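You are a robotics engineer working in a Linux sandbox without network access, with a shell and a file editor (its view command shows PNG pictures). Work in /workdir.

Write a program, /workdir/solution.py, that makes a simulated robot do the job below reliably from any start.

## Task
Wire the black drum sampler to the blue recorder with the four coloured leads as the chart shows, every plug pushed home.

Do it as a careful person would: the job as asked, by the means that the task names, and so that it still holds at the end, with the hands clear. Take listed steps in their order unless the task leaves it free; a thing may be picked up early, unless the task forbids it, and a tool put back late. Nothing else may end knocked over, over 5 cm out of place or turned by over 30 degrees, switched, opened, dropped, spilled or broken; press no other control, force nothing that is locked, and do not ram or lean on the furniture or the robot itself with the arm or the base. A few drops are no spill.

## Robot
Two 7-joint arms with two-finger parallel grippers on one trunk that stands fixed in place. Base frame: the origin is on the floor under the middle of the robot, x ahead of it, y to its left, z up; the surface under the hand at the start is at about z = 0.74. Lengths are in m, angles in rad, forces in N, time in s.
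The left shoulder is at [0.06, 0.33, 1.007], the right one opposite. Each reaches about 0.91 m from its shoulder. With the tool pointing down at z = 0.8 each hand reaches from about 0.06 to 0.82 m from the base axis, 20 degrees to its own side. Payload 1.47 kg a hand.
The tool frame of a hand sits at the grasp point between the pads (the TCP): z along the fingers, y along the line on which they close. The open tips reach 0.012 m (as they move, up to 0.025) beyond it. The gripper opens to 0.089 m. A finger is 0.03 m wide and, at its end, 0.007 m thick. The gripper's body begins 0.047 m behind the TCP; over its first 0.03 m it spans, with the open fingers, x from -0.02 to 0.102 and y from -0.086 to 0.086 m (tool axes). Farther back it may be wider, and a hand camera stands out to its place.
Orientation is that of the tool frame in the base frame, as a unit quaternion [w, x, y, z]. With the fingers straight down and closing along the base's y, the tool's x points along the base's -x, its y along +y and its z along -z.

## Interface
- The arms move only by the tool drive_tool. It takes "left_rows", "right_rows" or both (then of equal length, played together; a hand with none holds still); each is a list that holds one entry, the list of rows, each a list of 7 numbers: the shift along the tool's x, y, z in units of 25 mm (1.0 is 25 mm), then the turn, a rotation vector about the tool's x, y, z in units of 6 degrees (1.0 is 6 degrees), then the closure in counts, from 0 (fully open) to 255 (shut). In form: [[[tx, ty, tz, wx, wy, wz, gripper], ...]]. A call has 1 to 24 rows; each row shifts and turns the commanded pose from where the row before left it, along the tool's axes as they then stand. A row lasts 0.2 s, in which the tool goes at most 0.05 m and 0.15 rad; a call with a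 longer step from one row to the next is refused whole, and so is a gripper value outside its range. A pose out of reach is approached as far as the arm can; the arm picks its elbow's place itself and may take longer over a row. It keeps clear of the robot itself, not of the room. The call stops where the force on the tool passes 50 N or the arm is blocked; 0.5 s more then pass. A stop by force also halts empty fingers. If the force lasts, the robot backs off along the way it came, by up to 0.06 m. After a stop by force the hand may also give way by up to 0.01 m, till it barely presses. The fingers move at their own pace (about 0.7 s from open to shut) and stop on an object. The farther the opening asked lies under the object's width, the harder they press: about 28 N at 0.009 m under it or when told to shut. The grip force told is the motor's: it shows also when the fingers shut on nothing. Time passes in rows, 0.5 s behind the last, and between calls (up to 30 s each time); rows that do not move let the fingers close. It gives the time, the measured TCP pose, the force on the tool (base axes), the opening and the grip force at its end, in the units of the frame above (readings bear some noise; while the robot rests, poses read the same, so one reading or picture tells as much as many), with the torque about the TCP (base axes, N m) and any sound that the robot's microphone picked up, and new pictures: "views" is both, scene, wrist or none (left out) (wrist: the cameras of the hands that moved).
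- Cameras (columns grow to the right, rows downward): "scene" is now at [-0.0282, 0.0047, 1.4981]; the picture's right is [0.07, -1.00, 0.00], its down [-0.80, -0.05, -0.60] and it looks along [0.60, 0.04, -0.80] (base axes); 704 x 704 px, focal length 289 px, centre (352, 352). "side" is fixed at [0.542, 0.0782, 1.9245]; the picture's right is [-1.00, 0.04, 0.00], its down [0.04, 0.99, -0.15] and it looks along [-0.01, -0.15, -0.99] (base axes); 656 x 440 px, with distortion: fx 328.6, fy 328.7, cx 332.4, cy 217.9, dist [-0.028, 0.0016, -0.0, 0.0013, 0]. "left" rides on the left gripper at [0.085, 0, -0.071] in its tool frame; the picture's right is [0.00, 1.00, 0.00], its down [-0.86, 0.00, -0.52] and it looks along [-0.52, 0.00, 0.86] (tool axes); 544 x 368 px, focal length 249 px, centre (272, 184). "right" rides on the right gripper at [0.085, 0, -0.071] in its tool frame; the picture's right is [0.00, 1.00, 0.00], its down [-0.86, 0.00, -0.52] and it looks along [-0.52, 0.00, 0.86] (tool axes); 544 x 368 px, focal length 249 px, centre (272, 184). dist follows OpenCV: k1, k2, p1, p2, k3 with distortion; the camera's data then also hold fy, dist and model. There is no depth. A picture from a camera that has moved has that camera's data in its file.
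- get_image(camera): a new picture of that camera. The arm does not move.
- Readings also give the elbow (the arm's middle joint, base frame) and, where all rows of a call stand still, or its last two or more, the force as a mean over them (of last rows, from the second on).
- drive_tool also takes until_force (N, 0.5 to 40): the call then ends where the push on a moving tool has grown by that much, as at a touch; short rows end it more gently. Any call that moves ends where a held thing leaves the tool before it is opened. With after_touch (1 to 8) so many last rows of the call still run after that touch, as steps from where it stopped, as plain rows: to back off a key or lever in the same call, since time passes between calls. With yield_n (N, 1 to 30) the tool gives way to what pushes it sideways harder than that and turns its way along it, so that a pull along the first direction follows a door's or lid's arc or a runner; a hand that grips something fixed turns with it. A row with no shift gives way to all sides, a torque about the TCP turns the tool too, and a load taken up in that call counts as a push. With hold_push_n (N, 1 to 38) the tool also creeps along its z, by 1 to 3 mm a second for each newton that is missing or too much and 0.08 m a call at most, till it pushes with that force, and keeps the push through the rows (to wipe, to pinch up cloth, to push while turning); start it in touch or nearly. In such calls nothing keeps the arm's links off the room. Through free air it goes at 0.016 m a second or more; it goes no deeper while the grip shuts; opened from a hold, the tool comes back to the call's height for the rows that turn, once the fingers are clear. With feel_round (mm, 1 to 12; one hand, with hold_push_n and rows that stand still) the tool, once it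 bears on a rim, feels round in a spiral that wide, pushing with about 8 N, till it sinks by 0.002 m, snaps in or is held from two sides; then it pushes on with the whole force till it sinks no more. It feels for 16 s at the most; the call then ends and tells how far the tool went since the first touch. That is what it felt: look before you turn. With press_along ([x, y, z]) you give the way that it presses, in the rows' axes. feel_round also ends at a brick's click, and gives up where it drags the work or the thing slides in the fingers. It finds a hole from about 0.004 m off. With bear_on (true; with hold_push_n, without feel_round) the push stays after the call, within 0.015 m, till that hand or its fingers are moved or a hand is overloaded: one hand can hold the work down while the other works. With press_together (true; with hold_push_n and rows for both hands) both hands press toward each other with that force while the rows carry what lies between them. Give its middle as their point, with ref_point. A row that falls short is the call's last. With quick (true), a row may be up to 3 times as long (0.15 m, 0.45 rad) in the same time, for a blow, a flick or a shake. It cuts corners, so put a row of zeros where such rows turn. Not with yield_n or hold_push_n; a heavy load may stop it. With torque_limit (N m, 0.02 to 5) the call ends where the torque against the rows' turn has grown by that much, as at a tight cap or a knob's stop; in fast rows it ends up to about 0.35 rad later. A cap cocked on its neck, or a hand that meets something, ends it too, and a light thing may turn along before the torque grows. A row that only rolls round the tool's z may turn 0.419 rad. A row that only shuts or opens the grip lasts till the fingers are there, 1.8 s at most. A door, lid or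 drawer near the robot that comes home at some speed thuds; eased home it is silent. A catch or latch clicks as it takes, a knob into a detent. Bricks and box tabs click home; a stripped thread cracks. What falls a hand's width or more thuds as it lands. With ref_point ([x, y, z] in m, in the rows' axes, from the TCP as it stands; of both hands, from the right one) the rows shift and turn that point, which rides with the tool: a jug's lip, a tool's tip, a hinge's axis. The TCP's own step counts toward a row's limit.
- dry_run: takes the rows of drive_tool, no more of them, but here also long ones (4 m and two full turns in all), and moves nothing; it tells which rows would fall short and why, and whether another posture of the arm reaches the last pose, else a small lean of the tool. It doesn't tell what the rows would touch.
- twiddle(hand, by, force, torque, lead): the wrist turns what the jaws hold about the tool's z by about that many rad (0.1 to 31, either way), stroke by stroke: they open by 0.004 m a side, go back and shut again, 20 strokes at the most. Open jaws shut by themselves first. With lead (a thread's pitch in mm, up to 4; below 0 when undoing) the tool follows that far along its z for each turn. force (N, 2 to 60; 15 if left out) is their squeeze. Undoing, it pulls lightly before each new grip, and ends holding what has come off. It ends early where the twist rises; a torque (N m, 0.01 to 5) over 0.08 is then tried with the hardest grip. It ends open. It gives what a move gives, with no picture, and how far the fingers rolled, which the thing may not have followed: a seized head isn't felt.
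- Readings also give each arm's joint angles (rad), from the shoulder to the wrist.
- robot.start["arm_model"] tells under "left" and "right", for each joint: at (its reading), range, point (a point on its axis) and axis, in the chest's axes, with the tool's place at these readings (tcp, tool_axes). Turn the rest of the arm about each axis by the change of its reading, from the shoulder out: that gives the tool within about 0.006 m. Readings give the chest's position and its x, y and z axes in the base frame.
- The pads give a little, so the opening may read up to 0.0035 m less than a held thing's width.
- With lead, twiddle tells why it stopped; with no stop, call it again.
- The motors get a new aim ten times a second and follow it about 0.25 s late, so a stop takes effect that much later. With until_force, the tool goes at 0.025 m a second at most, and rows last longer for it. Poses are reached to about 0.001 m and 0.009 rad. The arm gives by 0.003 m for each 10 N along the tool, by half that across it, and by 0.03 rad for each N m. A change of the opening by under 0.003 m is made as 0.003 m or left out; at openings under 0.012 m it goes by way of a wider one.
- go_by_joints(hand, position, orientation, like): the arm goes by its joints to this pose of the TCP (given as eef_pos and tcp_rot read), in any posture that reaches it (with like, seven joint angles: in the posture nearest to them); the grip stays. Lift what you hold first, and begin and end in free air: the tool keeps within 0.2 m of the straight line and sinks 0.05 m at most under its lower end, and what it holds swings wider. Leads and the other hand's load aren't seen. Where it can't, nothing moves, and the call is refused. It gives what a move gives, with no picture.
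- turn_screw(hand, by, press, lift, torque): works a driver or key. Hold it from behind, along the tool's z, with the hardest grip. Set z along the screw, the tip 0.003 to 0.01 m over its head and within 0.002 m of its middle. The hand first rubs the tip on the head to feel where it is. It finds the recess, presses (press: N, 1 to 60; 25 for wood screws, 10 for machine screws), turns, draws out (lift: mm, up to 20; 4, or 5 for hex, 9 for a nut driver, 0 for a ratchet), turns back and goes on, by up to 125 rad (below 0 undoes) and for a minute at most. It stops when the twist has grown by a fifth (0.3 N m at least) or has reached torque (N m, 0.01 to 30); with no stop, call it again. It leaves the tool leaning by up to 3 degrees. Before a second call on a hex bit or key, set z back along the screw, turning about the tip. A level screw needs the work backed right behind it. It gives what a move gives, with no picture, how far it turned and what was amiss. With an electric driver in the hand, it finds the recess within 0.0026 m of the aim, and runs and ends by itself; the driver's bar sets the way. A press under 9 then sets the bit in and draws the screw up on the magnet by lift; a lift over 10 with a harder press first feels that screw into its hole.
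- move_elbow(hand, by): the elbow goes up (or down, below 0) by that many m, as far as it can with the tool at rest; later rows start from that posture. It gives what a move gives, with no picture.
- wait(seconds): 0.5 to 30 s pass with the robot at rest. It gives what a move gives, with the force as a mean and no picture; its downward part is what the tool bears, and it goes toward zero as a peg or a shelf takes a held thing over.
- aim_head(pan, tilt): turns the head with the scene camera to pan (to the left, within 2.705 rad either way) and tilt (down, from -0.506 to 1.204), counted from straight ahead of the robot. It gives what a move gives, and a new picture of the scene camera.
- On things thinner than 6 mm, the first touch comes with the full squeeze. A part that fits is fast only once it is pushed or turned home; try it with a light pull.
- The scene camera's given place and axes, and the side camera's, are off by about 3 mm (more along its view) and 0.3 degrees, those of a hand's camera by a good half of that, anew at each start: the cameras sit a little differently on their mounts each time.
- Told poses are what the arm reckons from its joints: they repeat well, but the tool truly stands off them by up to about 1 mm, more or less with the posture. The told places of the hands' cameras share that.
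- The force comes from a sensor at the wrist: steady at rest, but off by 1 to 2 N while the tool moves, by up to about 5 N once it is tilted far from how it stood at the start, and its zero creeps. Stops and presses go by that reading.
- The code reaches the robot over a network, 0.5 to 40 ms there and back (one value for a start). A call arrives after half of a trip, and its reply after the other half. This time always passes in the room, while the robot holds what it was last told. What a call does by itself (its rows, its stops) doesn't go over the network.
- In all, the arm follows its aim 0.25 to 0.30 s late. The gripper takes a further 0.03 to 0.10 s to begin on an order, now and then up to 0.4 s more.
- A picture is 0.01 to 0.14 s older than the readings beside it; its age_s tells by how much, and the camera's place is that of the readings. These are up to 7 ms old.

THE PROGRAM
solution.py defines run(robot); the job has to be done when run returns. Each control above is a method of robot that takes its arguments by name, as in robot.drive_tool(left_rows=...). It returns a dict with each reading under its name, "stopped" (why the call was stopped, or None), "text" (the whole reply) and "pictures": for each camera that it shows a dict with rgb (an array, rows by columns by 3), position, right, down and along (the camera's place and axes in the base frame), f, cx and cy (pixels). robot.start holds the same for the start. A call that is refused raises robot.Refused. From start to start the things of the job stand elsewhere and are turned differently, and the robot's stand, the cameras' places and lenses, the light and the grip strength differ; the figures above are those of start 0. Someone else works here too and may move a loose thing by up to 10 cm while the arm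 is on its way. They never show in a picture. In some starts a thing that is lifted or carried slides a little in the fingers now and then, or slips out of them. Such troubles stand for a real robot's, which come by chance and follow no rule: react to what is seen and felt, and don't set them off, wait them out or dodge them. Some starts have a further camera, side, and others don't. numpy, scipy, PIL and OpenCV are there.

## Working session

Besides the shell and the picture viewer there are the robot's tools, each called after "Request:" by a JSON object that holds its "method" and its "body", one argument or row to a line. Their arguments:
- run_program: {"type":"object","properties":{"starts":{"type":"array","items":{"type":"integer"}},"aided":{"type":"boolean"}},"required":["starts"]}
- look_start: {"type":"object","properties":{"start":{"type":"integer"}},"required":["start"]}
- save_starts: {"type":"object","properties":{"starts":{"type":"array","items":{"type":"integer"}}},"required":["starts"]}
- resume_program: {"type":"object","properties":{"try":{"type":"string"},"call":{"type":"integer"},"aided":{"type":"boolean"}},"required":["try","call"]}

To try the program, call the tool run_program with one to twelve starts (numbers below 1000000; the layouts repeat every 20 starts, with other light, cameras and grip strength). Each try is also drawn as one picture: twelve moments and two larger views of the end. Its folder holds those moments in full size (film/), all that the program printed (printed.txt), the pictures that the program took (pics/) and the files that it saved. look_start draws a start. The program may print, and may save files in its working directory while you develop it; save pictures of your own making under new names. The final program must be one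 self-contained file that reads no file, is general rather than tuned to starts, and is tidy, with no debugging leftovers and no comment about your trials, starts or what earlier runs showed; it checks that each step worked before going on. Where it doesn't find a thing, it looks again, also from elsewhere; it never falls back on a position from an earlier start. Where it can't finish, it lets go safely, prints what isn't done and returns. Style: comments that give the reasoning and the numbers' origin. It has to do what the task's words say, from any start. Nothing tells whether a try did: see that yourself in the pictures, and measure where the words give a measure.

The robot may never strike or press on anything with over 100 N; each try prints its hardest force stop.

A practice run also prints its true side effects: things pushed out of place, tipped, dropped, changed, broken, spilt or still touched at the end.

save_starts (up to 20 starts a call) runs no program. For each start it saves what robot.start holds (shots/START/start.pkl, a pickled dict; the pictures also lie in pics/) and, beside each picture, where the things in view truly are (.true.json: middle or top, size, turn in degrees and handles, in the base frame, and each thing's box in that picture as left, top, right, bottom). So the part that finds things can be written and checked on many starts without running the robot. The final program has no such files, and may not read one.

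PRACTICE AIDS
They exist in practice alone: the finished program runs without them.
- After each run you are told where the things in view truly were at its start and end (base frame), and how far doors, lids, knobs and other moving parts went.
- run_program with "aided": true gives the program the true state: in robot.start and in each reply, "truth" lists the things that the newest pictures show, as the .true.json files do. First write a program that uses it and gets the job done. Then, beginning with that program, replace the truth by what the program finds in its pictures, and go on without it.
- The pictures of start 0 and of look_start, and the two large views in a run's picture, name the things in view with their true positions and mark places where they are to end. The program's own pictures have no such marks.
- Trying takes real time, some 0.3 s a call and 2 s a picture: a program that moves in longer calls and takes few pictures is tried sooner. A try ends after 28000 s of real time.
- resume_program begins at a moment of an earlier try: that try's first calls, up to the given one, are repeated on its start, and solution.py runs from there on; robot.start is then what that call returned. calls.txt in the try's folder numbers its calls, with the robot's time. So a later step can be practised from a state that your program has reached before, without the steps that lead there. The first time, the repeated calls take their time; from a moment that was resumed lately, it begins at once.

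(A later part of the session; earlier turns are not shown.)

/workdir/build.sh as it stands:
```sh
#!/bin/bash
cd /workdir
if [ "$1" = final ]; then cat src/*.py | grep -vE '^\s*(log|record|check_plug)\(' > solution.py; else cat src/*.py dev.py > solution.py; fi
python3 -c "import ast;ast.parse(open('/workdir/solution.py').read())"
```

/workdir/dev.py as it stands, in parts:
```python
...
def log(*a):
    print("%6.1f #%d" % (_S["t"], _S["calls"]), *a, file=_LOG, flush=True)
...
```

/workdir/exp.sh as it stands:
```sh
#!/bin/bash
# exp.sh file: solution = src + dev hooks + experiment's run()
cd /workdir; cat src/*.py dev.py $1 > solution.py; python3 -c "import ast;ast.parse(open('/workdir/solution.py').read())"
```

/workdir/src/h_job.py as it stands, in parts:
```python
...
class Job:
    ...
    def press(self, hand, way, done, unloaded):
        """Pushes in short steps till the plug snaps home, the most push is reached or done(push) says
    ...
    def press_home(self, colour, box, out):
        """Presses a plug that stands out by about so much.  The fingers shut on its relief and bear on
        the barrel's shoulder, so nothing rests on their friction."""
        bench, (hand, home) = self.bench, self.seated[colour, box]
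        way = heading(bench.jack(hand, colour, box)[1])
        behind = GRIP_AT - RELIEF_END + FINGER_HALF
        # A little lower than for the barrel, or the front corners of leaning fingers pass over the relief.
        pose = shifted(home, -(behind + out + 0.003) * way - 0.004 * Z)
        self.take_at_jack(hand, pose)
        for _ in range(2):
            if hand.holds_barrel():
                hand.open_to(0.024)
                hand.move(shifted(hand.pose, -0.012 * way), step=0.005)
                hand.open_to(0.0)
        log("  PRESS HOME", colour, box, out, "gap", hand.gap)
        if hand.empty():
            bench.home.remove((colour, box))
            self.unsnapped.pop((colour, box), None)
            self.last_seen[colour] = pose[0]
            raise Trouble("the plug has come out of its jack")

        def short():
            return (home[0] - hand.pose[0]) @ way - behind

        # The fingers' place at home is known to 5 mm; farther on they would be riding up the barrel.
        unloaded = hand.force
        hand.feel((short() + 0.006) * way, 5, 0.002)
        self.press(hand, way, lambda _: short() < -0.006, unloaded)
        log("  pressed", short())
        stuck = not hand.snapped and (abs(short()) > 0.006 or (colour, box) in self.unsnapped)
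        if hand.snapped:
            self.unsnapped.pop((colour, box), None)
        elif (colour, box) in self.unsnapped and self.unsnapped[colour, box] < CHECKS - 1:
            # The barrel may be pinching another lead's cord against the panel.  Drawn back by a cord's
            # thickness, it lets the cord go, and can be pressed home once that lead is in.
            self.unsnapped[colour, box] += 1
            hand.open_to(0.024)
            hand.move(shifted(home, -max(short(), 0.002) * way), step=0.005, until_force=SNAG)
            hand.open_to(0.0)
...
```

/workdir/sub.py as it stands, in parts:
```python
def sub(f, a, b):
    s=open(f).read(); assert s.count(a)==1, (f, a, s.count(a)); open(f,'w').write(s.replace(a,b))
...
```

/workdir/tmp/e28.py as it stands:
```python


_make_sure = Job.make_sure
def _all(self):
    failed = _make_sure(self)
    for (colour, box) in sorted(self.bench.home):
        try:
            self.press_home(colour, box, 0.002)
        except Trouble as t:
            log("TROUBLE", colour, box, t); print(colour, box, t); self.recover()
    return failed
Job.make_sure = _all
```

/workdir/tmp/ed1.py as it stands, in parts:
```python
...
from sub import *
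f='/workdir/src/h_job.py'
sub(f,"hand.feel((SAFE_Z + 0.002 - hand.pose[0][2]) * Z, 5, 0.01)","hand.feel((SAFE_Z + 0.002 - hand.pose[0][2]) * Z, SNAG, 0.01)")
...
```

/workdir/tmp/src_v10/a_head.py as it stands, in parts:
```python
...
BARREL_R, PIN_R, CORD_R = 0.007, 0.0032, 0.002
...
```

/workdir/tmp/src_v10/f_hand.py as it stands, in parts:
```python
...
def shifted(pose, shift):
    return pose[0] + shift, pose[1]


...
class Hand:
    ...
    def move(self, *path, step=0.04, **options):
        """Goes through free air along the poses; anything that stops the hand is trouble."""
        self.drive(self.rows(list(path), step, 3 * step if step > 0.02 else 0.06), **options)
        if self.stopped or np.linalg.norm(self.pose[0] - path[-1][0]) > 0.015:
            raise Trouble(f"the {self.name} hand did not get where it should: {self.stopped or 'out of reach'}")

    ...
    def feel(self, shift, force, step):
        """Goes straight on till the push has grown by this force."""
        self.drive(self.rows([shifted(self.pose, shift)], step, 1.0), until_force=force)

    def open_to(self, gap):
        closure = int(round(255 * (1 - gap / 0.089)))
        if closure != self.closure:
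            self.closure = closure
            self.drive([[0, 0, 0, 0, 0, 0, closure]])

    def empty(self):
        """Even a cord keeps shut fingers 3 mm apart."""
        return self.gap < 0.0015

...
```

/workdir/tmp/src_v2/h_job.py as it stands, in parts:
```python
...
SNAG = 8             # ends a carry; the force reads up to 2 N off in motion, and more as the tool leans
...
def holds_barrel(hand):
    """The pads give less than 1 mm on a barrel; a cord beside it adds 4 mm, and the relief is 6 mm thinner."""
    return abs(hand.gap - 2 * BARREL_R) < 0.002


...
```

Request:
{"method": "run_program", "body": {
  "starts": [227,230],
  "aided": true
}}

```text
start 227: the program ran to its end; ended at 1854 s after 1289 calls; force stops 0; side effects: none; picture: runs/065_start227/film.png
truly, at the start (base frame, m): red lead middle [0.585, 0.25, 0.744]; red plug middle [0.703, 0.338, 0.747], turned -64.0 degrees; red plug middle [0.728, 0.288, 0.747], turned -64.0 degrees; yellow lead middle [0.457, -0.369, 0.744]; yellow plug middle [0.597, -0.328, 0.747], turned -85.0 degrees; yellow plug middle [0.604, -0.383, 0.747], turned -85.0 degrees; green lead middle [0.459, 0.21, 0.743]; green plug middle [0.604, 0.185, 0.747], turned -111.0 degrees; green plug middle [0.584, 0.132, 0.747], turned -111.0 degrees; white lead middle [0.591, -0.405, 0.743]; white plug middle [0.738, -0.414, 0.747], turned -105.0 degrees; white plug middle [0.724, -0.468, 0.747], turned -105.0 degrees
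truly, at the end (base frame, m): red lead middle [0.527, -0.053, 0.77]; red plug middle [0.583, -0.225, 0.785], turned 90.0 degrees; red plug middle [0.583, 0.065, 0.785], turned -90.0 degrees; yellow lead middle [0.467, -0.056, 0.761]; yellow plug middle [0.583, -0.145, 0.785], turned -90.0 degrees; yellow plug middle [0.583, 0.025, 0.785], turned -89.0 degrees; green lead middle [0.552, -0.091, 0.791]; green plug middle [0.583, -0.265, 0.785], turned -90.0 degrees; green plug middle [0.583, -0.015, 0.785], turned -90.0 degrees; white lead middle [0.456, -0.12, 0.763]; white plug middle [0.583, -0.185, 0.785], turned -90.0 degrees; white plug middle [0.583, -0.055, 0.785], turned -91.0 degrees; black pickup middle [0.466, -0.76, 0.755], turned -90.0 degrees; pickup ring middle [0.576, -0.76, 0.744], turned -90.0 degrees; gold pickup middle [0.466, -0.85, 0.755], turned -90.0 degrees; pickup ring middle [0.576, -0.85, 0.744], turned -90.0 degrees
green lead: the pin did not find the jack; trying again
red lead: the pin did not find the jack; trying again
yellow plug at the sampler: the plug would not go home

start 230: the program ran to its end; ended at 1081 s after 730 calls; force stops 0; side effects: none; picture: runs/065_start230/film.png
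truly, at the start (base frame, m): red lead middle [0.53, 0.584, 0.737]; red plug middle [0.672, 0.543, 0.747], turned -118.0 degrees; red plug middle [0.645, 0.494, 0.747], turned -119.0 degrees; yellow lead middle [0.485, -0.222, 0.742]; yellow plug middle [0.607, -0.139, 0.747], turned -67.0 degrees; yellow plug middle [0.629, -0.19, 0.747], turned -67.0 degrees; green lead middle [0.62, 0.395, 0.743]; green plug middle [0.765, 0.423, 0.747], turned -90.0 degrees; green plug middle [0.764, 0.367, 0.747], turned -90.0 degrees; white lead middle [0.759, -0.26, 0.743]; white plug middle [0.853, -0.147, 0.747], turned -50.0 degrees; white plug middle [0.888, -0.189, 0.747], turned -50.0 degrees; gold pickup middle [0.566, -0.65, 0.755], turned -90.0 degrees; black pickup middle [0.566, -0.56, 0.755], turned -90.0 degrees; pickup ring middle [0.676, -0.65, 0.744], turned -90.0 degrees; pickup ring middle [0.676, -0.56, 0.744], turned -90.0 degrees
truly, at the end (base frame, m): red lead middle [0.603, 0.11, 0.772]; red plug middle [0.683, 0.265, 0.785], turned -90.0 degrees; red plug middle [0.683, -0.025, 0.785], turned -90.0 degrees; yellow lead middle [0.574, 0.144, 0.757]; yellow plug middle [0.683, 0.055, 0.785], turned -90.0 degrees; yellow plug middle [0.683, 0.225, 0.785], turned -89.0 degrees; green lead middle [0.585, 0.057, 0.761]; green plug middle [0.683, -0.065, 0.785], turned -91.0 degrees; green plug middle [0.683, 0.185, 0.785], turned -89.0 degrees; white lead middle [0.556, 0.081, 0.763]; white plug middle [0.683, 0.015, 0.785], turned -90.0 degrees; white plug middle [0.683, 0.145, 0.785], turned -89.0 degrees; black pickup middle [0.566, -0.56, 0.755], turned -90.0 degrees; gold pickup middle [0.566, -0.65, 0.755], turned -90.0 degrees; pickup ring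 middle [0.676, -0.56, 0.744], turned -90.0 degrees; pickup ring middle [0.676, -0.65, 0.744], turned -90.0 degrees
white lead: the plug doesn't sit straight in the fingers; trying again
white lead: the fingers shut on nothing; trying again
yellow sampler the plug would not go home
```

```bash
cd /workdir && for s in 227 230; do echo "== $s"; grep -nE "Insertion|LEVEL|PRESS HOME|pressed|TROUBLE|inspect|pushed|FEEL|NUDGE|PULLED| aim " runs/065_start$s/log.txt | cut -c1-170; done
```

```text
== 227
3:  50.5 #41 green sampler Insertion in 0.045 left at [-0.015  0.235] -0.37 skew 0 pitch 0 along 0.024 0.0
9:  87.6 #62   aim [-3.  -1.3 -1.5] None
29: 108.1 #81   pushed True 28.7
36: 153.4 #112 green recorder Insertion in 0.045 left at [0.073 0.271] -0.16 skew 0 pitch 0 along 0.024 -0.5
42: 205.6 #133   aim [-4.3 -2.9 -1.1] None
48: 214.3 #139   FEEL ROUND 4.0
51: 217.8 #140   pushed False 15.9
53: 256.1 #148 TROUBLE green the pin did not find the jack
59: 307.7 #180 green recorder Insertion in 0.045 left at [0.033 0.285] 0.61 skew 0 pitch 0 along 0.024 -0.5
65: 359.0 #200   aim [-4.5 -1.9 -1.5] None
66: 359.0 #200   LEVEL 2.3
91: 387.2 #227   pushed True 29.9
92: 429.1 #264 red sampler Insertion in 0.045 left at [-0.11   0.137] 1.19 skew 0 pitch 0 along 0.024 0.0
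98: 457.5 #283   aim [-0.9 -1.6 -1.6] None
102: 462.7 #287   FEEL ROUND -0.5
105: 466.4 #288   pushed False 14.5
107: 480.6 #296 TROUBLE red the pin did not find the jack
108: 502.6 #312 red sampler Insertion in 0.045 left at [-0.11   0.137] 1.1 skew 0 pitch 0 along 0.024 0.0
114: 529.3 #329   aim [-2.6 -1.5 -1.2] [ 0.  -0.2 -3.5]
116: 529.3 #329   LEVEL 1.8
134: 549.4 #347   pushed True 28.5
151: 778.9 #497 red recorder Insertion in 0.045 right at [-0.189  0.111] -2.42 skew 0.4 pitch 0 along 0.024 0.0
157: 815.6 #512   aim [-0.9 -0.  -1.6] [-0.  -1.   0.7]
176: 835.8 #530   pushed True 32.5
177: 848.9 #542 yellow recorder Insertion in 0.045 right at [-0.004 -0.229] 0.09 skew 0 pitch 0.28 along 0.024 0.0
183: 881.7 #557   aim [-2.1  1.4 -1.4] [-0. -0.  1.]
202: 901.1 #574   pushed True 33.0
208: 954.5 #604 yellow sampler Insertion in 0.045 right at [-0.147 -0.289] -1.16 skew 0 pitch 0 along 0.024 0.0
214: 997.8 #622   aim [-1.3  0.7 -1.6] None
234:1019.3 #641   pushed True 30.4
235:1032.3 #650 white recorder Insertion in 0.045 right at [ 0.127 -0.307] -0.23 skew 0 pitch 0 along 0.024 0.0
241:1072.1 #666   aim [-2.   0.3 -1.5] [-0.  -0.5  0.7]
258:1090.3 #682   pushed True 32.1
259:1100.0 #691 white sampler Insertion in 0.045 right at [ 0.006 -0.337] -0.47 skew 0 pitch 0 along 0.024 0.0
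265:1147.2 #711   aim [-2.5  0.3 -1.5] None
283:1166.9 #728   pushed True 31.9
284:1178.7 #735 inspect sampler {'r': 1.6, 'y': 10.4, 'g': 0.7, 'w': 0.2}
285:1181.4 #738 inspect sampler {'r': -0.8, 'y': 10.8, 'g': 0.8, 'w': -0.3}
286:1196.0 #744   PRESS HOME yellow sampler 0.01115501183319808 gap 0.0044
305:1216.6 #763   pressed 0.01239972971068154
306:1219.6 #765 TROUBLE yellow sampler the plug would not go home
307:1233.4 #773 inspect recorder {'r': -2.1, 'y': -1.8, 'g': -2.3, 'w': -2.1}
308:1250.1 #782   PRESS HOME green recorder 0.002 gap 0.008
344:1287.2 #817   pressed 0.0008975540272587353
345:1297.7 #825   PRESS HOME green sampler 0.002 gap 0.008
365:1318.9 #845   pressed 0.0016932069956357397
366:1335.5 #855   PRESS HOME red recorder 0.002 gap 0.0068
384:1354.6 #873   pressed -0.0019996617833274964
385:1370.2 #883   PRESS HOME red sampler 0.002 gap 0.0084
403:1389.4 #901   pressed 0.0027983286136259965
404:1404.4 #911   PRESS HOME white recorder 0.002 gap 0.0072
421:1422.5 #928   pressed -0.0012998299036990173
422:1432.1 #935   PRESS HOME white sampler 0.002 gap 0.0072
441:1452.2 #954   pressed -0.001301067587182611
442:1462.5 #962   PRESS HOME yellow recorder 0.002 gap 0.0064
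462:1483.4 #982   pressed -0.0038997734924349214
463:1492.0 #988   PRESS HOME yellow sampler 0.002 gap 0.0072
484:1514.3 #1009   pressed -0.0015010674050338242
485:1526.8 #1017 inspect sampler {'r': 2.1, 'y': 1.9, 'g': 10.6, 'w': 7.7}
486:1528.7 #1020 inspect sampler {'r': 1.3, 'y': 1.3, 'g': 11.3, 'w': 1.1}
487:1537.4 #1027   PRESS HOME green sampler 0.010014889336016103 gap 0.006
509:1560.2 #1049   pressed 0.0018932061846253928
510:1571.9 #1057 inspect recorder {'r': -2.3, 'y': -1.8, 'g': -2.2, 'w': -2.0}
511:1586.9 #1064   PRESS HOME green recorder 0.002 gap 0.0076
546:1622.7 #1098   pressed 0.0008992512924514869
547:1631.9 #1104   PRESS HOME green sampler 0.002 gap 0.008
565:1651.0 #1122   pressed 0.0017926370258475634
566:1667.2 #1133   PRESS HOME red recorder 0.002 gap 0.0068
582:1684.3 #1149   pressed -0.0018996617990094875
583:1699.5 #1157   PRESS HOME red sampler 0.002 gap 0.0084
601:1718.6 #1175   pressed 0.002797759049342992
602:1736.0 #1185   PRESS HOME white recorder 0.002 gap 0.0072
619:1754.1 #1202   pressed -0.0012997739001664524
620:1764.6 #1210   PRESS HOME white sampler 0.002 gap 0.0072
640:1785.6 #1230   pressed -0.0013012025496929695
641:1793.6 #1236   PRESS HOME yellow recorder 0.002 gap 0.0068
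662:1815.4 #1257   pressed -0.0012006699723694954
663:1825.4 #1264   PRESS HOME yellow sampler 0.002 gap 0.0068
684:1847.5 #1285   pressed -0.0015014722925648996
== 230
3:  51.6 #39 yellow recorder Insertion in 0.045 right at [-0.092 -0.246] 0.4 skew 0 pitch 0 along 0.024 0.25
9:  84.7 #59   aim [-1.   0.3 -3. ] None
29: 105.4 #78   pushed True 33.3
30: 116.8 #87 yellow sampler Insertion in 0.045 right at [-0.067 -0.29 ] -0.65 skew 0 pitch 0.28 along 0.024 0.5
36: 161.5 #108   aim [-2.8  2.9 -2.9] [-0.   0.2 -1.3]
58: 184.6 #130   pushed True 32.8
59: 207.5 #146 green sampler Insertion in 0.045 left at [0.066 0.268] -0.04 skew 0 pitch 0 along 0.024 0.0
65: 245.9 #165   aim [-1.8 -0.4  0.3] [ 0.  -0.3 -2.7]
79: 259.7 #177   pushed True 29.8
80: 271.0 #186 green recorder Insertion in 0.045 left at [0.032 0.315] 0.41 skew 0 pitch 0 along 0.024 -0.25
86: 322.1 #205   aim [-2.6 -1.   0.3] [ 0.  -0.7 -2.7]
101: 336.8 #218   pushed True 30.1
102: 360.3 #234 red sampler Insertion in 0.045 left at [-0.026  0.446] -0.47 skew 0.4 pitch 0 along 0.024 0.0
108: 400.7 #255   aim [ 0.3 -0.6  0.4] [ 0.  -0.  -2.7]
126: 418.7 #271   pushed True 29.8
127: 430.0 #280 red recorder Insertion in 0.045 left at [-0.097  0.337] 1.07 skew 0 pitch 0 along 0.024 -0.25
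133: 474.1 #298   aim [-0.8 -1.3  0.3] [ 0.  -0.7 -2.9]
149: 489.8 #312   pushed True 29.6
185: 548.2 #362 white recorder Insertion in 0.045 right at [ 0.123 -0.278] 0.62 skew -0.2 pitch 0.28 along 0.024 0.0
191: 590.5 #379   aim [ 0.5 10.8 -2.9] None
192: 615.7 #386 TROUBLE white the plug doesn't sit straight in the fingers
202: 656.6 #413 TROUBLE white the fingers shut on nothing
203: 675.7 #423 white recorder Insertion in 0.045 right at [ 0.122 -0.279] 0.4 skew 0 pitch 0.28 along 0.024 0.0
209: 714.7 #441   aim [-2.3 -2.4 -3. ] [-0.   0.2 -0.5]
227: 734.3 #460   pushed True 32.8
228: 745.9 #469 white sampler Insertion in 0.045 right at [ 0.059 -0.273] -0.13 skew 0 pitch 0 along 0.024 0.5
234: 791.0 #487   aim [-0.4  2.4 -3. ] None
253: 809.8 #505   pushed True 30.6
254: 822.1 #513 inspect sampler {'r': 0.8, 'y': 0.8, 'g': 0.8, 'w': 0.8}
255: 832.1 #519 inspect recorder {'r': -1.7, 'y': -1.2, 'g': -1.2, 'w': -1.4}
256: 846.7 #526   PRESS HOME green recorder 0.002 gap 0.0073
275: 865.9 #545   pressed -0.0009990611923139867
276: 876.4 #553   PRESS HOME green sampler 0.002 gap 0.0073
292: 892.6 #569   pressed -0.0015990397738455085
293: 903.0 #577   PRESS HOME red recorder 0.002 gap 0.0073
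312: 922.1 #596   pressed -0.0005993571077459563
313: 931.4 #602   PRESS HOME red sampler 0.002 gap 0.0068
329: 947.2 #618   pressed -0.0018002983281922152
330: 962.2 #627   PRESS HOME white recorder 0.002 gap 0.0064
350: 982.4 #647   pressed -0.005198669646136959
351: 992.9 #655   PRESS HOME white sampler 0.002 gap 0.0064
372:1014.2 #676   pressed -0.002800699351826256
373:1022.9 #682   PRESS HOME yellow recorder 0.002 gap 0.0068
393:1042.9 #702   pressed -0.0031020220797293753
394:1051.6 #707   PRESS HOME yellow sampler 0.002 gap 0.0035
411:1068.1 #724   pressed -0.008697610483946232
412:1070.8 #726 TROUBLE yellow sampler the plug would not go home
```

```bash
cd /workdir && sed -n 394,412p runs/065_start230/log.txt | cut -c1-120; sed -n 330,350p runs/065_start230/log.txt | cut -c1-120; sed -n 286,306p runs/065_start227/log.txt | cut -c1-120; python3 pic.py 065_start227 tmp/o.png 2 1.4 1178.7 1526.8
```

```text
1051.6 #707   PRESS HOME yellow sampler 0.002 gap 0.0035
1052.8 #708       push 0.2 [ 0.  -1.   0.1] [626.4 214.  802.5]
1053.7 #709       push 4.3 [ 0.  -1.9  1.8] [627.  214.1 802.3]
1054.7 #710       push 8.2 [ 0.  -3.   1.9] [627.8 214.  802.5]
1055.6 #711       push 10.9 [ 0.  -3.3  2.2] [628.3 214.  802.6]
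1056.6 #712       push 13.1 [ 0.  -3.2  1.9] [628.9 214.1 802.8]
1057.5 #713       push 16.1 [ 0.  -3.6  2. ] [629.8 214.1 803.2]
1058.5 #714       push 19.0 [ 0.  -3.6  2. ] [630.5 214.2 803.4]
1059.4 #715       push 20.1 [ 0.  -1.9  0.9] [631.3 213.6 803.9]
1060.3 #716       push 23.5 [ 0.  -3.7  1.9] [632.4 214.  803.8]
1061.3 #717       push 27.8 [ 0.  -5.7  3.1] [633.2 214.  804. ]
1062.2 #718       push 27.0 [ 0.  -3.   3.7] [635.4 213.3 805.9]
1063.2 #719       push 20.2 [ 0.  -4.8  4.1] [645.1 207.7 810.3]
1064.3 #720       push 14.5 [ 0.  -1.5  1.3] [644.3 205.9 809.3]
1065.5 #721       push 10.0 [ 0.  -0.2  0. ] [643.  204.3 809.5]
1066.4 #722       push 7.2 [-0.   0.7  0.4] [641.6 203.6 809.5]
1067.4 #723       push 5.3 [-0.   1.6 -0.8] [640.7 203.4 809.6]
1068.1 #724   pressed -0.008697610483946232
1070.8 #726 TROUBLE yellow sampler the plug would not go home
 962.2 #627   PRESS HOME white recorder 0.002 gap 0.0064
 963.4 #628       push 0.1 [-0.  0.  0.] [626.   15.8 802. ]
 964.4 #629       push 6.5 [ 0.  -2.4  0.9] [626.   15.9 801.7]
 965.3 #630       push 11.6 [ 0.  -3.5  1.5] [626.1  15.9 801.9]
 966.3 #631       push 17.0 [ 0.  -4.8  2.7] [626.2  15.9 802. ]
 967.2 #632       push 20.8 [ 0.  -3.9  2.1] [626.3  15.8 802.1]
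 968.2 #633       push 25.6 [ 0.  -4.3  2. ] [626.4  15.7 802.2]
 969.1 #634       push 31.0 [ 0.  -5.6  3.3] [626.6  15.7 802.2]
 970.1 #635       push 33.0 [ 0.  -3.8  1.9] [627.5  15.6 802.3]
 971.0 #636       push 33.3 [ 0.  -2.3  0.2] [629.4  15.4 802.3]
 972.0 #637       push 33.3 [ 0.  -1.4 -0.4] [631.8  15.2 802.2]
 972.9 #638       push 33.2 [ 0.  -0.8 -0.2] [634.6  14.7 802. ]
 973.8 #639       push 35.6 [ 0.  -1.8 -0.2] [636.8  14.7 801.8]
 974.8 #640       push 41.1 [ 0.  -4.5  1.7] [637.   14.8 801.8]
 975.7 #641       push 44.2 [ 0.  -3.2  2. ] [637.1  14.7 801.9]
 976.9 #642       push 34.1 [-0.   2.9 -2.9] [637.1  14.5 801.8]
 978.0 #643       push 27.0 [-0.   3.7 -2.9] [637.   14.5 801.7]
 979.2 #644       push 19.5 [-0.   5.1 -3.5] [636.8  14.5 801.5]
 980.3 #645       push 14.5 [-0.   4.1 -2.7] [636.7  14.5 801.4]
 981.5 #646       push 9.9 [-0.   4.6 -2.6] [636.5  14.4 801.3]
 982.4 #647   pressed -0.005198669646136959
1196.0 #744   PRESS HOME yellow sampler 0.01115501183319808 gap 0.0044
1197.5 #745       push 3.1 [ 0.  -1.4  0.6] [526.9  24.9 798.8]
1198.5 #746       push 6.5 [ 0.  -0.9  0.5] [527.9  24.7 799.2]
1199.4 #747       push 10.0 [ 0.  -0.9  0.2] [528.6  24.5 799.3]
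1200.5 #748       push 12.7 [ 0.  -1.8  0.7] [530.3  24.8 799.3]
1201.4 #749       push 17.7 [ 0.  -2.2  1.7] [530.5  25.1 799.1]
1202.4 #750       push 22.2 [ 0.  -2.3  1.6] [530.6  25.4 799.1]
1203.4 #751       push 25.7 [ 0.  -2.3  2.1] [530.7  25.4 799.1]
1204.4 #752       push 29.9 [ 0.  -2.5  1.7] [530.9  25.4 799.3]
1205.4 #753       push 35.0 [ 0.  -4.3  3.4] [531.   25.5 799.5]
1206.4 #754       push 38.3 [ 0.  -2.5  2.4] [531.1  25.5 799.6]
1207.4 #755       push 42.8 [ 0.  -2.6  2.1] [531.3  25.5 799.8]
1208.6 #756       push 34.0 [-0.   3.  -2.9] [531.1  25.3 799.9]
1209.8 #757       push 31.3 [-0.   0.4 -0.6] [531.   25.2 799.8]
1211.0 #758       push 23.9 [-0.   2.7 -2.2] [530.8  24.6 800.1]
1212.2 #759       push 17.8 [-0.   2.3 -2. ] [530.4  24.2 800.3]
1213.4 #760       push 12.5 [-0.   2.6 -1.7] [530.2  23.7 800.7]
1214.6 #761       push 8.8 [-0.   2.4 -1.6] [529.5  23.6 800.6]
1215.6 #762       push 5.3 [-0.   2.5 -1.9] [528.6  23.7 800.4]
1216.6 #763   pressed 0.01239972971068154
1219.6 #765 TROUBLE yellow sampler the plug would not go home
```

View /workdir/tmp/o.png

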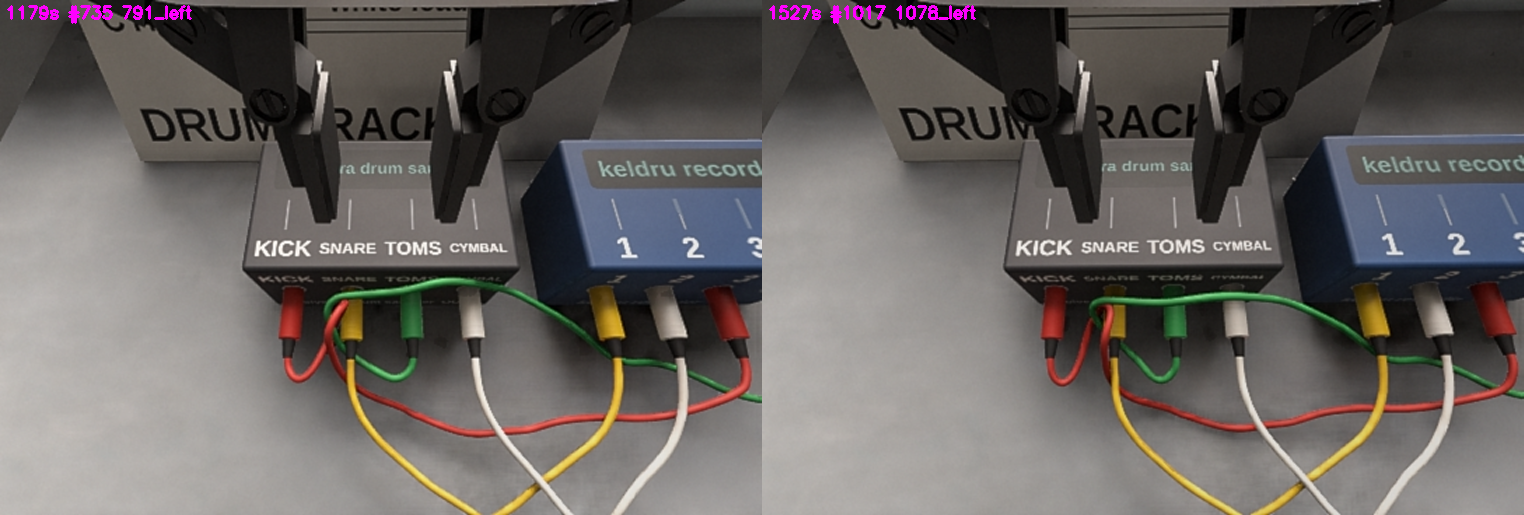

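```bash
cd /workdir && python3 - <<'E'
from sub import sub
sub('src/h_job.py', """        for _ in range(2):
            if hand.holds_barrel():
                hand.open_to(0.024)
                hand.move(shifted(hand.pose, -0.012 * way), step=0.005)
                hand.open_to(0.0)
""", """        # The gap tells what they have got: from the barrel they step back, from the bare cord forward.
        for _ in range(3):
            if hand.holds_barrel() or (not hand.empty() and hand.gap < 2 * CORD_R + 0.0015):
                on = -0.008 if hand.holds_barrel() else 0.007
                hand.open_to(0.024)
                hand.feel(on * way, SNAG, 0.005)
                hand.open_to(0.0)
""")
sub('src/h_job.py', """        # The fingers' place at home is known to 5 mm; farther on they would be riding up the barrel.
        unloaded = hand.force
        hand.feel((short() + 0.006) * way, 5, 0.002)
        self.press(hand, way, lambda _: short() < -0.006, unloaded)
        log("  pressed", short())
        stuck = not hand.snapped and (abs(short()) > 0.006 or (colour, box) in self.unsnapped)
""", """        # The fingers' place at home is known to 6 mm; farther on they would be riding up the barrel.
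        unloaded = hand.force
        hand.feel((short() + 0.007) * way, 5, 0.002)
        self.press(hand, way, lambda _: short() < -0.007, unloaded)
        log("  pressed", short())
        stuck = not hand.snapped and (abs(short()) > 0.007 or (colour, box) in self.unsnapped)
""")
E
./exp.sh tmp/e28.py
```

```text
(no output)
```

Request:
{"method": "run_program", "body": {
  "starts": [227,230,226],
  "aided": true
}}

```text
start 227: the program ran to its end; ended at 1067 s after 763 calls; force stops 0; side effects: none; picture: runs/066_start227/film.png
truly, at the start (base frame, m): red lead middle [0.585, 0.25, 0.744]; red plug middle [0.703, 0.338, 0.747], turned -64.0 degrees; red plug middle [0.728, 0.288, 0.747], turned -64.0 degrees; yellow lead middle [0.457, -0.369, 0.744]; yellow plug middle [0.597, -0.328, 0.747], turned -85.0 degrees; yellow plug middle [0.604, -0.383, 0.747], turned -85.0 degrees; green lead middle [0.459, 0.21, 0.743]; green plug middle [0.604, 0.185, 0.747], turned -111.0 degrees; green plug middle [0.584, 0.132, 0.747], turned -111.0 degrees; white lead middle [0.591, -0.405, 0.743]; white plug middle [0.738, -0.414, 0.747], turned -105.0 degrees; white plug middle [0.724, -0.468, 0.747], turned -105.0 degrees
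truly, at the end (base frame, m): red lead middle [0.489, -0.103, 0.77]; red plug middle [0.583, -0.225, 0.785], turned -90.0 degrees; red plug middle [0.583, 0.065, 0.785], turned -90.0 degrees; yellow lead middle [0.465, -0.058, 0.764]; yellow plug middle [0.583, -0.145, 0.785], turned -90.0 degrees; yellow plug middle [0.583, 0.025, 0.785], turned -90.0 degrees; green lead middle [0.483, -0.14, 0.761]; green plug middle [0.583, -0.265, 0.785], turned -91.0 degrees; green plug middle [0.583, -0.015, 0.785], turned -90.0 degrees; white lead middle [0.456, -0.119, 0.763]; white plug middle [0.583, -0.185, 0.785], turned -90.0 degrees; white plug middle [0.583, -0.055, 0.785], turned -90.0 degrees; black pickup middle [0.466, -0.76, 0.755], turned -90.0 degrees; pickup ring middle [0.576, -0.76, 0.744], turned -90.0 degrees; gold pickup middle [0.466, -0.85, 0.755], turned -90.0 degrees; pickup ring middle [0.576, -0.85, 0.744], turned -90.0 degrees

start 230: the program ran to its end; ended at 1066 s after 713 calls; force stops 0; side effects: none; picture: runs/066_start230/film.png
truly, at the start (base frame, m): red lead middle [0.53, 0.584, 0.737]; red plug middle [0.672, 0.543, 0.747], turned -118.0 degrees; red plug middle [0.645, 0.494, 0.747], turned -119.0 degrees; yellow lead middle [0.485, -0.222, 0.742]; yellow plug middle [0.607, -0.139, 0.747], turned -67.0 degrees; yellow plug middle [0.629, -0.19, 0.747], turned -67.0 degrees; green lead middle [0.62, 0.395, 0.743]; green plug middle [0.765, 0.423, 0.747], turned -90.0 degrees; green plug middle [0.764, 0.367, 0.747], turned -90.0 degrees; white lead middle [0.759, -0.26, 0.743]; white plug middle [0.853, -0.147, 0.747], turned -50.0 degrees; white plug middle [0.888, -0.189, 0.747], turned -50.0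 degrees; gold pickup middle [0.566, -0.65, 0.755], turned -90.0 degrees; black pickup middle [0.566, -0.56, 0.755], turned -90.0 degrees; pickup ring middle [0.676, -0.65, 0.744], turned -90.0 degrees; pickup ring middle [0.676, -0.56, 0.744], turned -90.0 degrees
truly, at the end (base frame, m): red lead middle [0.603, 0.11, 0.772]; red plug middle [0.683, 0.265, 0.785], turned -90.0 degrees; red plug middle [0.683, -0.025, 0.785], turned -90.0 degrees; yellow lead middle [0.569, 0.141, 0.756]; yellow plug middle [0.683, 0.055, 0.785], turned -90.0 degrees; yellow plug middle [0.683, 0.225, 0.785], turned -89.0 degrees; green lead middle [0.585, 0.057, 0.762]; green plug middle [0.683, -0.065, 0.785], turned -91.0 degrees; green plug middle [0.683, 0.185, 0.785], turned -89.0 degrees; white lead middle [0.556, 0.08, 0.764]; white plug middle [0.683, 0.015, 0.785], turned -90.0 degrees; white plug middle [0.683, 0.145, 0.785], turned -89.0 degrees; black pickup middle [0.566, -0.56, 0.755], turned -90.0 degrees; gold pickup middle [0.566, -0.65, 0.755], turned -90.0 degrees; pickup ring middle [0.676, -0.56, 0.744], turned -90.0 degrees; pickup ring middle [0.676, -0.65, 0.744], turned -90.0 degrees
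white lead: the plug doesn't sit straight in the fingers; trying again

start 226: the program ran to its end; ended at 962 s after 707 calls; force stops 0; side effects: none; picture: runs/066_start226/film.png
truly, at the start (base frame, m): red lead middle [0.406, 0.223, 0.743]; red plug middle [0.534, 0.297, 0.747], turned -71.0 degrees; red plug middle [0.552, 0.244, 0.747], turned -71.0 degrees; yellow lead middle [0.469, -0.363, 0.743]; yellow plug middle [0.616, -0.356, 0.747], turned -98.0 degrees; yellow plug middle [0.608, -0.411, 0.747], turned -98.0 degrees; green lead middle [0.381, 0.127, 0.743]; green plug middle [0.513, 0.193, 0.747], turned -74.0 degrees; green plug middle [0.528, 0.139, 0.747], turned -74.0 degrees; white lead middle [0.387, -0.576, 0.743]; white plug middle [0.507, -0.491, 0.747], turned -65.0 degrees; white plug middle [0.53, -0.542, 0.747], turned -65.0 degrees; wiring chart middle [0.728, 0.025, 0.873], turned -90.0 degrees
truly, at the end (base frame, m): red lead middle [0.382, -0.074, 0.772]; red plug middle [0.483, -0.225, 0.785], turned -91.0 degrees; red plug middle [0.483, 0.065, 0.785], turned -90.0 degrees; yellow lead middle [0.366, -0.061, 0.759]; yellow plug middle [0.483, -0.145, 0.785], turned -90.0 degrees; yellow plug middle [0.483, 0.025, 0.785], turned -89.0 degrees; green lead middle [0.431, -0.151, 0.768]; green plug middle [0.483, -0.015, 0.785], turned -90.0 degrees; green plug middle [0.483, -0.265, 0.785], turned -90.0 degrees; white lead middle [0.357, -0.118, 0.769]; white plug middle [0.483, -0.185, 0.785], turned -90.0 degrees; white plug middle [0.483, -0.055, 0.785], turned -91.0 degrees; black pickup middle [0.366, -0.76, 0.755], turned -90.0 degrees; pickup ring middle [0.476, -0.76, 0.744],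 turned -90.0 degrees; gold pickup middle [0.366, -0.85, 0.755], turned -90.0 degrees; tailpiece middle [0.596, -0.79, 0.746], turned -90.0 degrees
truly, parts that move: second window handle turns from 0 (shut) to 90 (open) degrees: 0 at the start, 0 to 0 on the way, 0 at the end
```

```bash
cd /workdir && for s in 227 230 226; do echo "== $s"; grep -E "PRESS HOME|pressed|inspect" runs/066_start$s/log.txt | awk '{$1="";$2="";print}' | cut -c1-70 | paste -s -d' ' | fold -w 220; done
./build.sh final
awk 'length>120{print FILENAME": "FNR": "length}' solution.py
grep -nE "log\(|record\(|check_plug|truth|open\(|pickle" solution.py
python3 -m pyflakes solution.py 2>&1 | head; wc -l solution.py; md5sum solution.py
```

```text
== 227
  inspect sampler {'r': 1.6, 'y': 1.6, 'g': 1.3, 'w': -0.0}   inspect sampler {'r': 0.8, 'y': 0.6, 'g': -0.8, 'w': 0.6}   inspect recorder {'r': -2.3, 'y': -2.0, 'g': -2.5, 'w': -2.3}   PRESS HOME green recorder 0.002 ga
p 0.0076   pressed 0.0005941613874733791   PRESS HOME green sampler 0.002 gap 0.008   pressed 0.001895307005937142   PRESS HOME red recorder 0.002 gap 0.0076   pressed -3.2460174783470463e-06   PRESS HOME red sampler 0.0
02 gap 0.0084   pressed 0.003192636596924356   PRESS HOME white recorder 0.002 gap 0.0072   pressed -0.0016004883144329352   PRESS HOME white sampler 0.002 gap 0.0072   pressed -0.0006999985679384778   PRESS HOME yellow 
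recorder 0.002 gap 0.0072   pressed -0.001999751927217533   PRESS HOME yellow sampler 0.002 gap 0.0068   pressed -0.0028998558525542076
== 230
  inspect sampler {'r': 0.2, 'y': -0.1, 'g': -1.5, 'w': -0.3}   inspect recorder {'r': -1.2, 'y': -0.7, 'g': -0.7, 'w': -0.7}   PRESS HOME green recorder 0.002 gap 0.0073   pressed -0.00019947565721865207   PRESS HOME gr
een sampler 0.002 gap 0.0073   pressed -0.0014018212434790851   PRESS HOME red recorder 0.002 gap 0.0073   pressed -0.0011990490861116185   PRESS HOME red sampler 0.002 gap 0.0073   pressed -0.002001285102621656   PRESS 
HOME white recorder 0.002 gap 0.0068   pressed -0.0016976514695667931   PRESS HOME white sampler 0.002 gap 0.0068   pressed -0.0024003674475804697   PRESS HOME yellow recorder 0.002 gap 0.0073   pressed -0.00149754977183
59883   PRESS HOME yellow sampler 0.002 gap 0.004   pressed -0.0029993772227182545
== 226
  inspect sampler {'r': -0.3, 'y': -0.6, 'g': -1.5, 'w': -0.8}   inspect recorder {'r': 2.1, 'y': 2.4, 'g': 2.4, 'w': 2.4}   PRESS HOME green recorder 0.002 gap 0.0071   pressed -0.0021001529843887555   PRESS HOME green 
sampler 0.002 gap 0.0077   pressed -0.0010999466200471916   PRESS HOME red recorder 0.002 gap 0.0068   pressed -0.0021999956053812587   PRESS HOME red sampler 0.002 gap 0.0071   pressed -0.0015998142991846404   PRESS HOM
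E white recorder 0.002 gap 0.0068   pressed -0.001500970729643454   PRESS HOME white sampler 0.002 gap 0.0071   pressed -0.0007984423851896891   PRESS HOME yellow recorder 0.002 gap 0.0071   pressed -0.001599986561066003
8   PRESS HOME yellow sampler 0.002 gap 0.0071   pressed -0.0003994689052147851
96:        tint = np.log(pixels / pixels[:, 1:2])
619:    paint = np.log(paint + 0.1 * np.percentile(paint, 90) + 5)
python3.13: No module named pyflakes
1785 solution.py
7bc00b063900dc869330e9917c55d09e  solution.py
```

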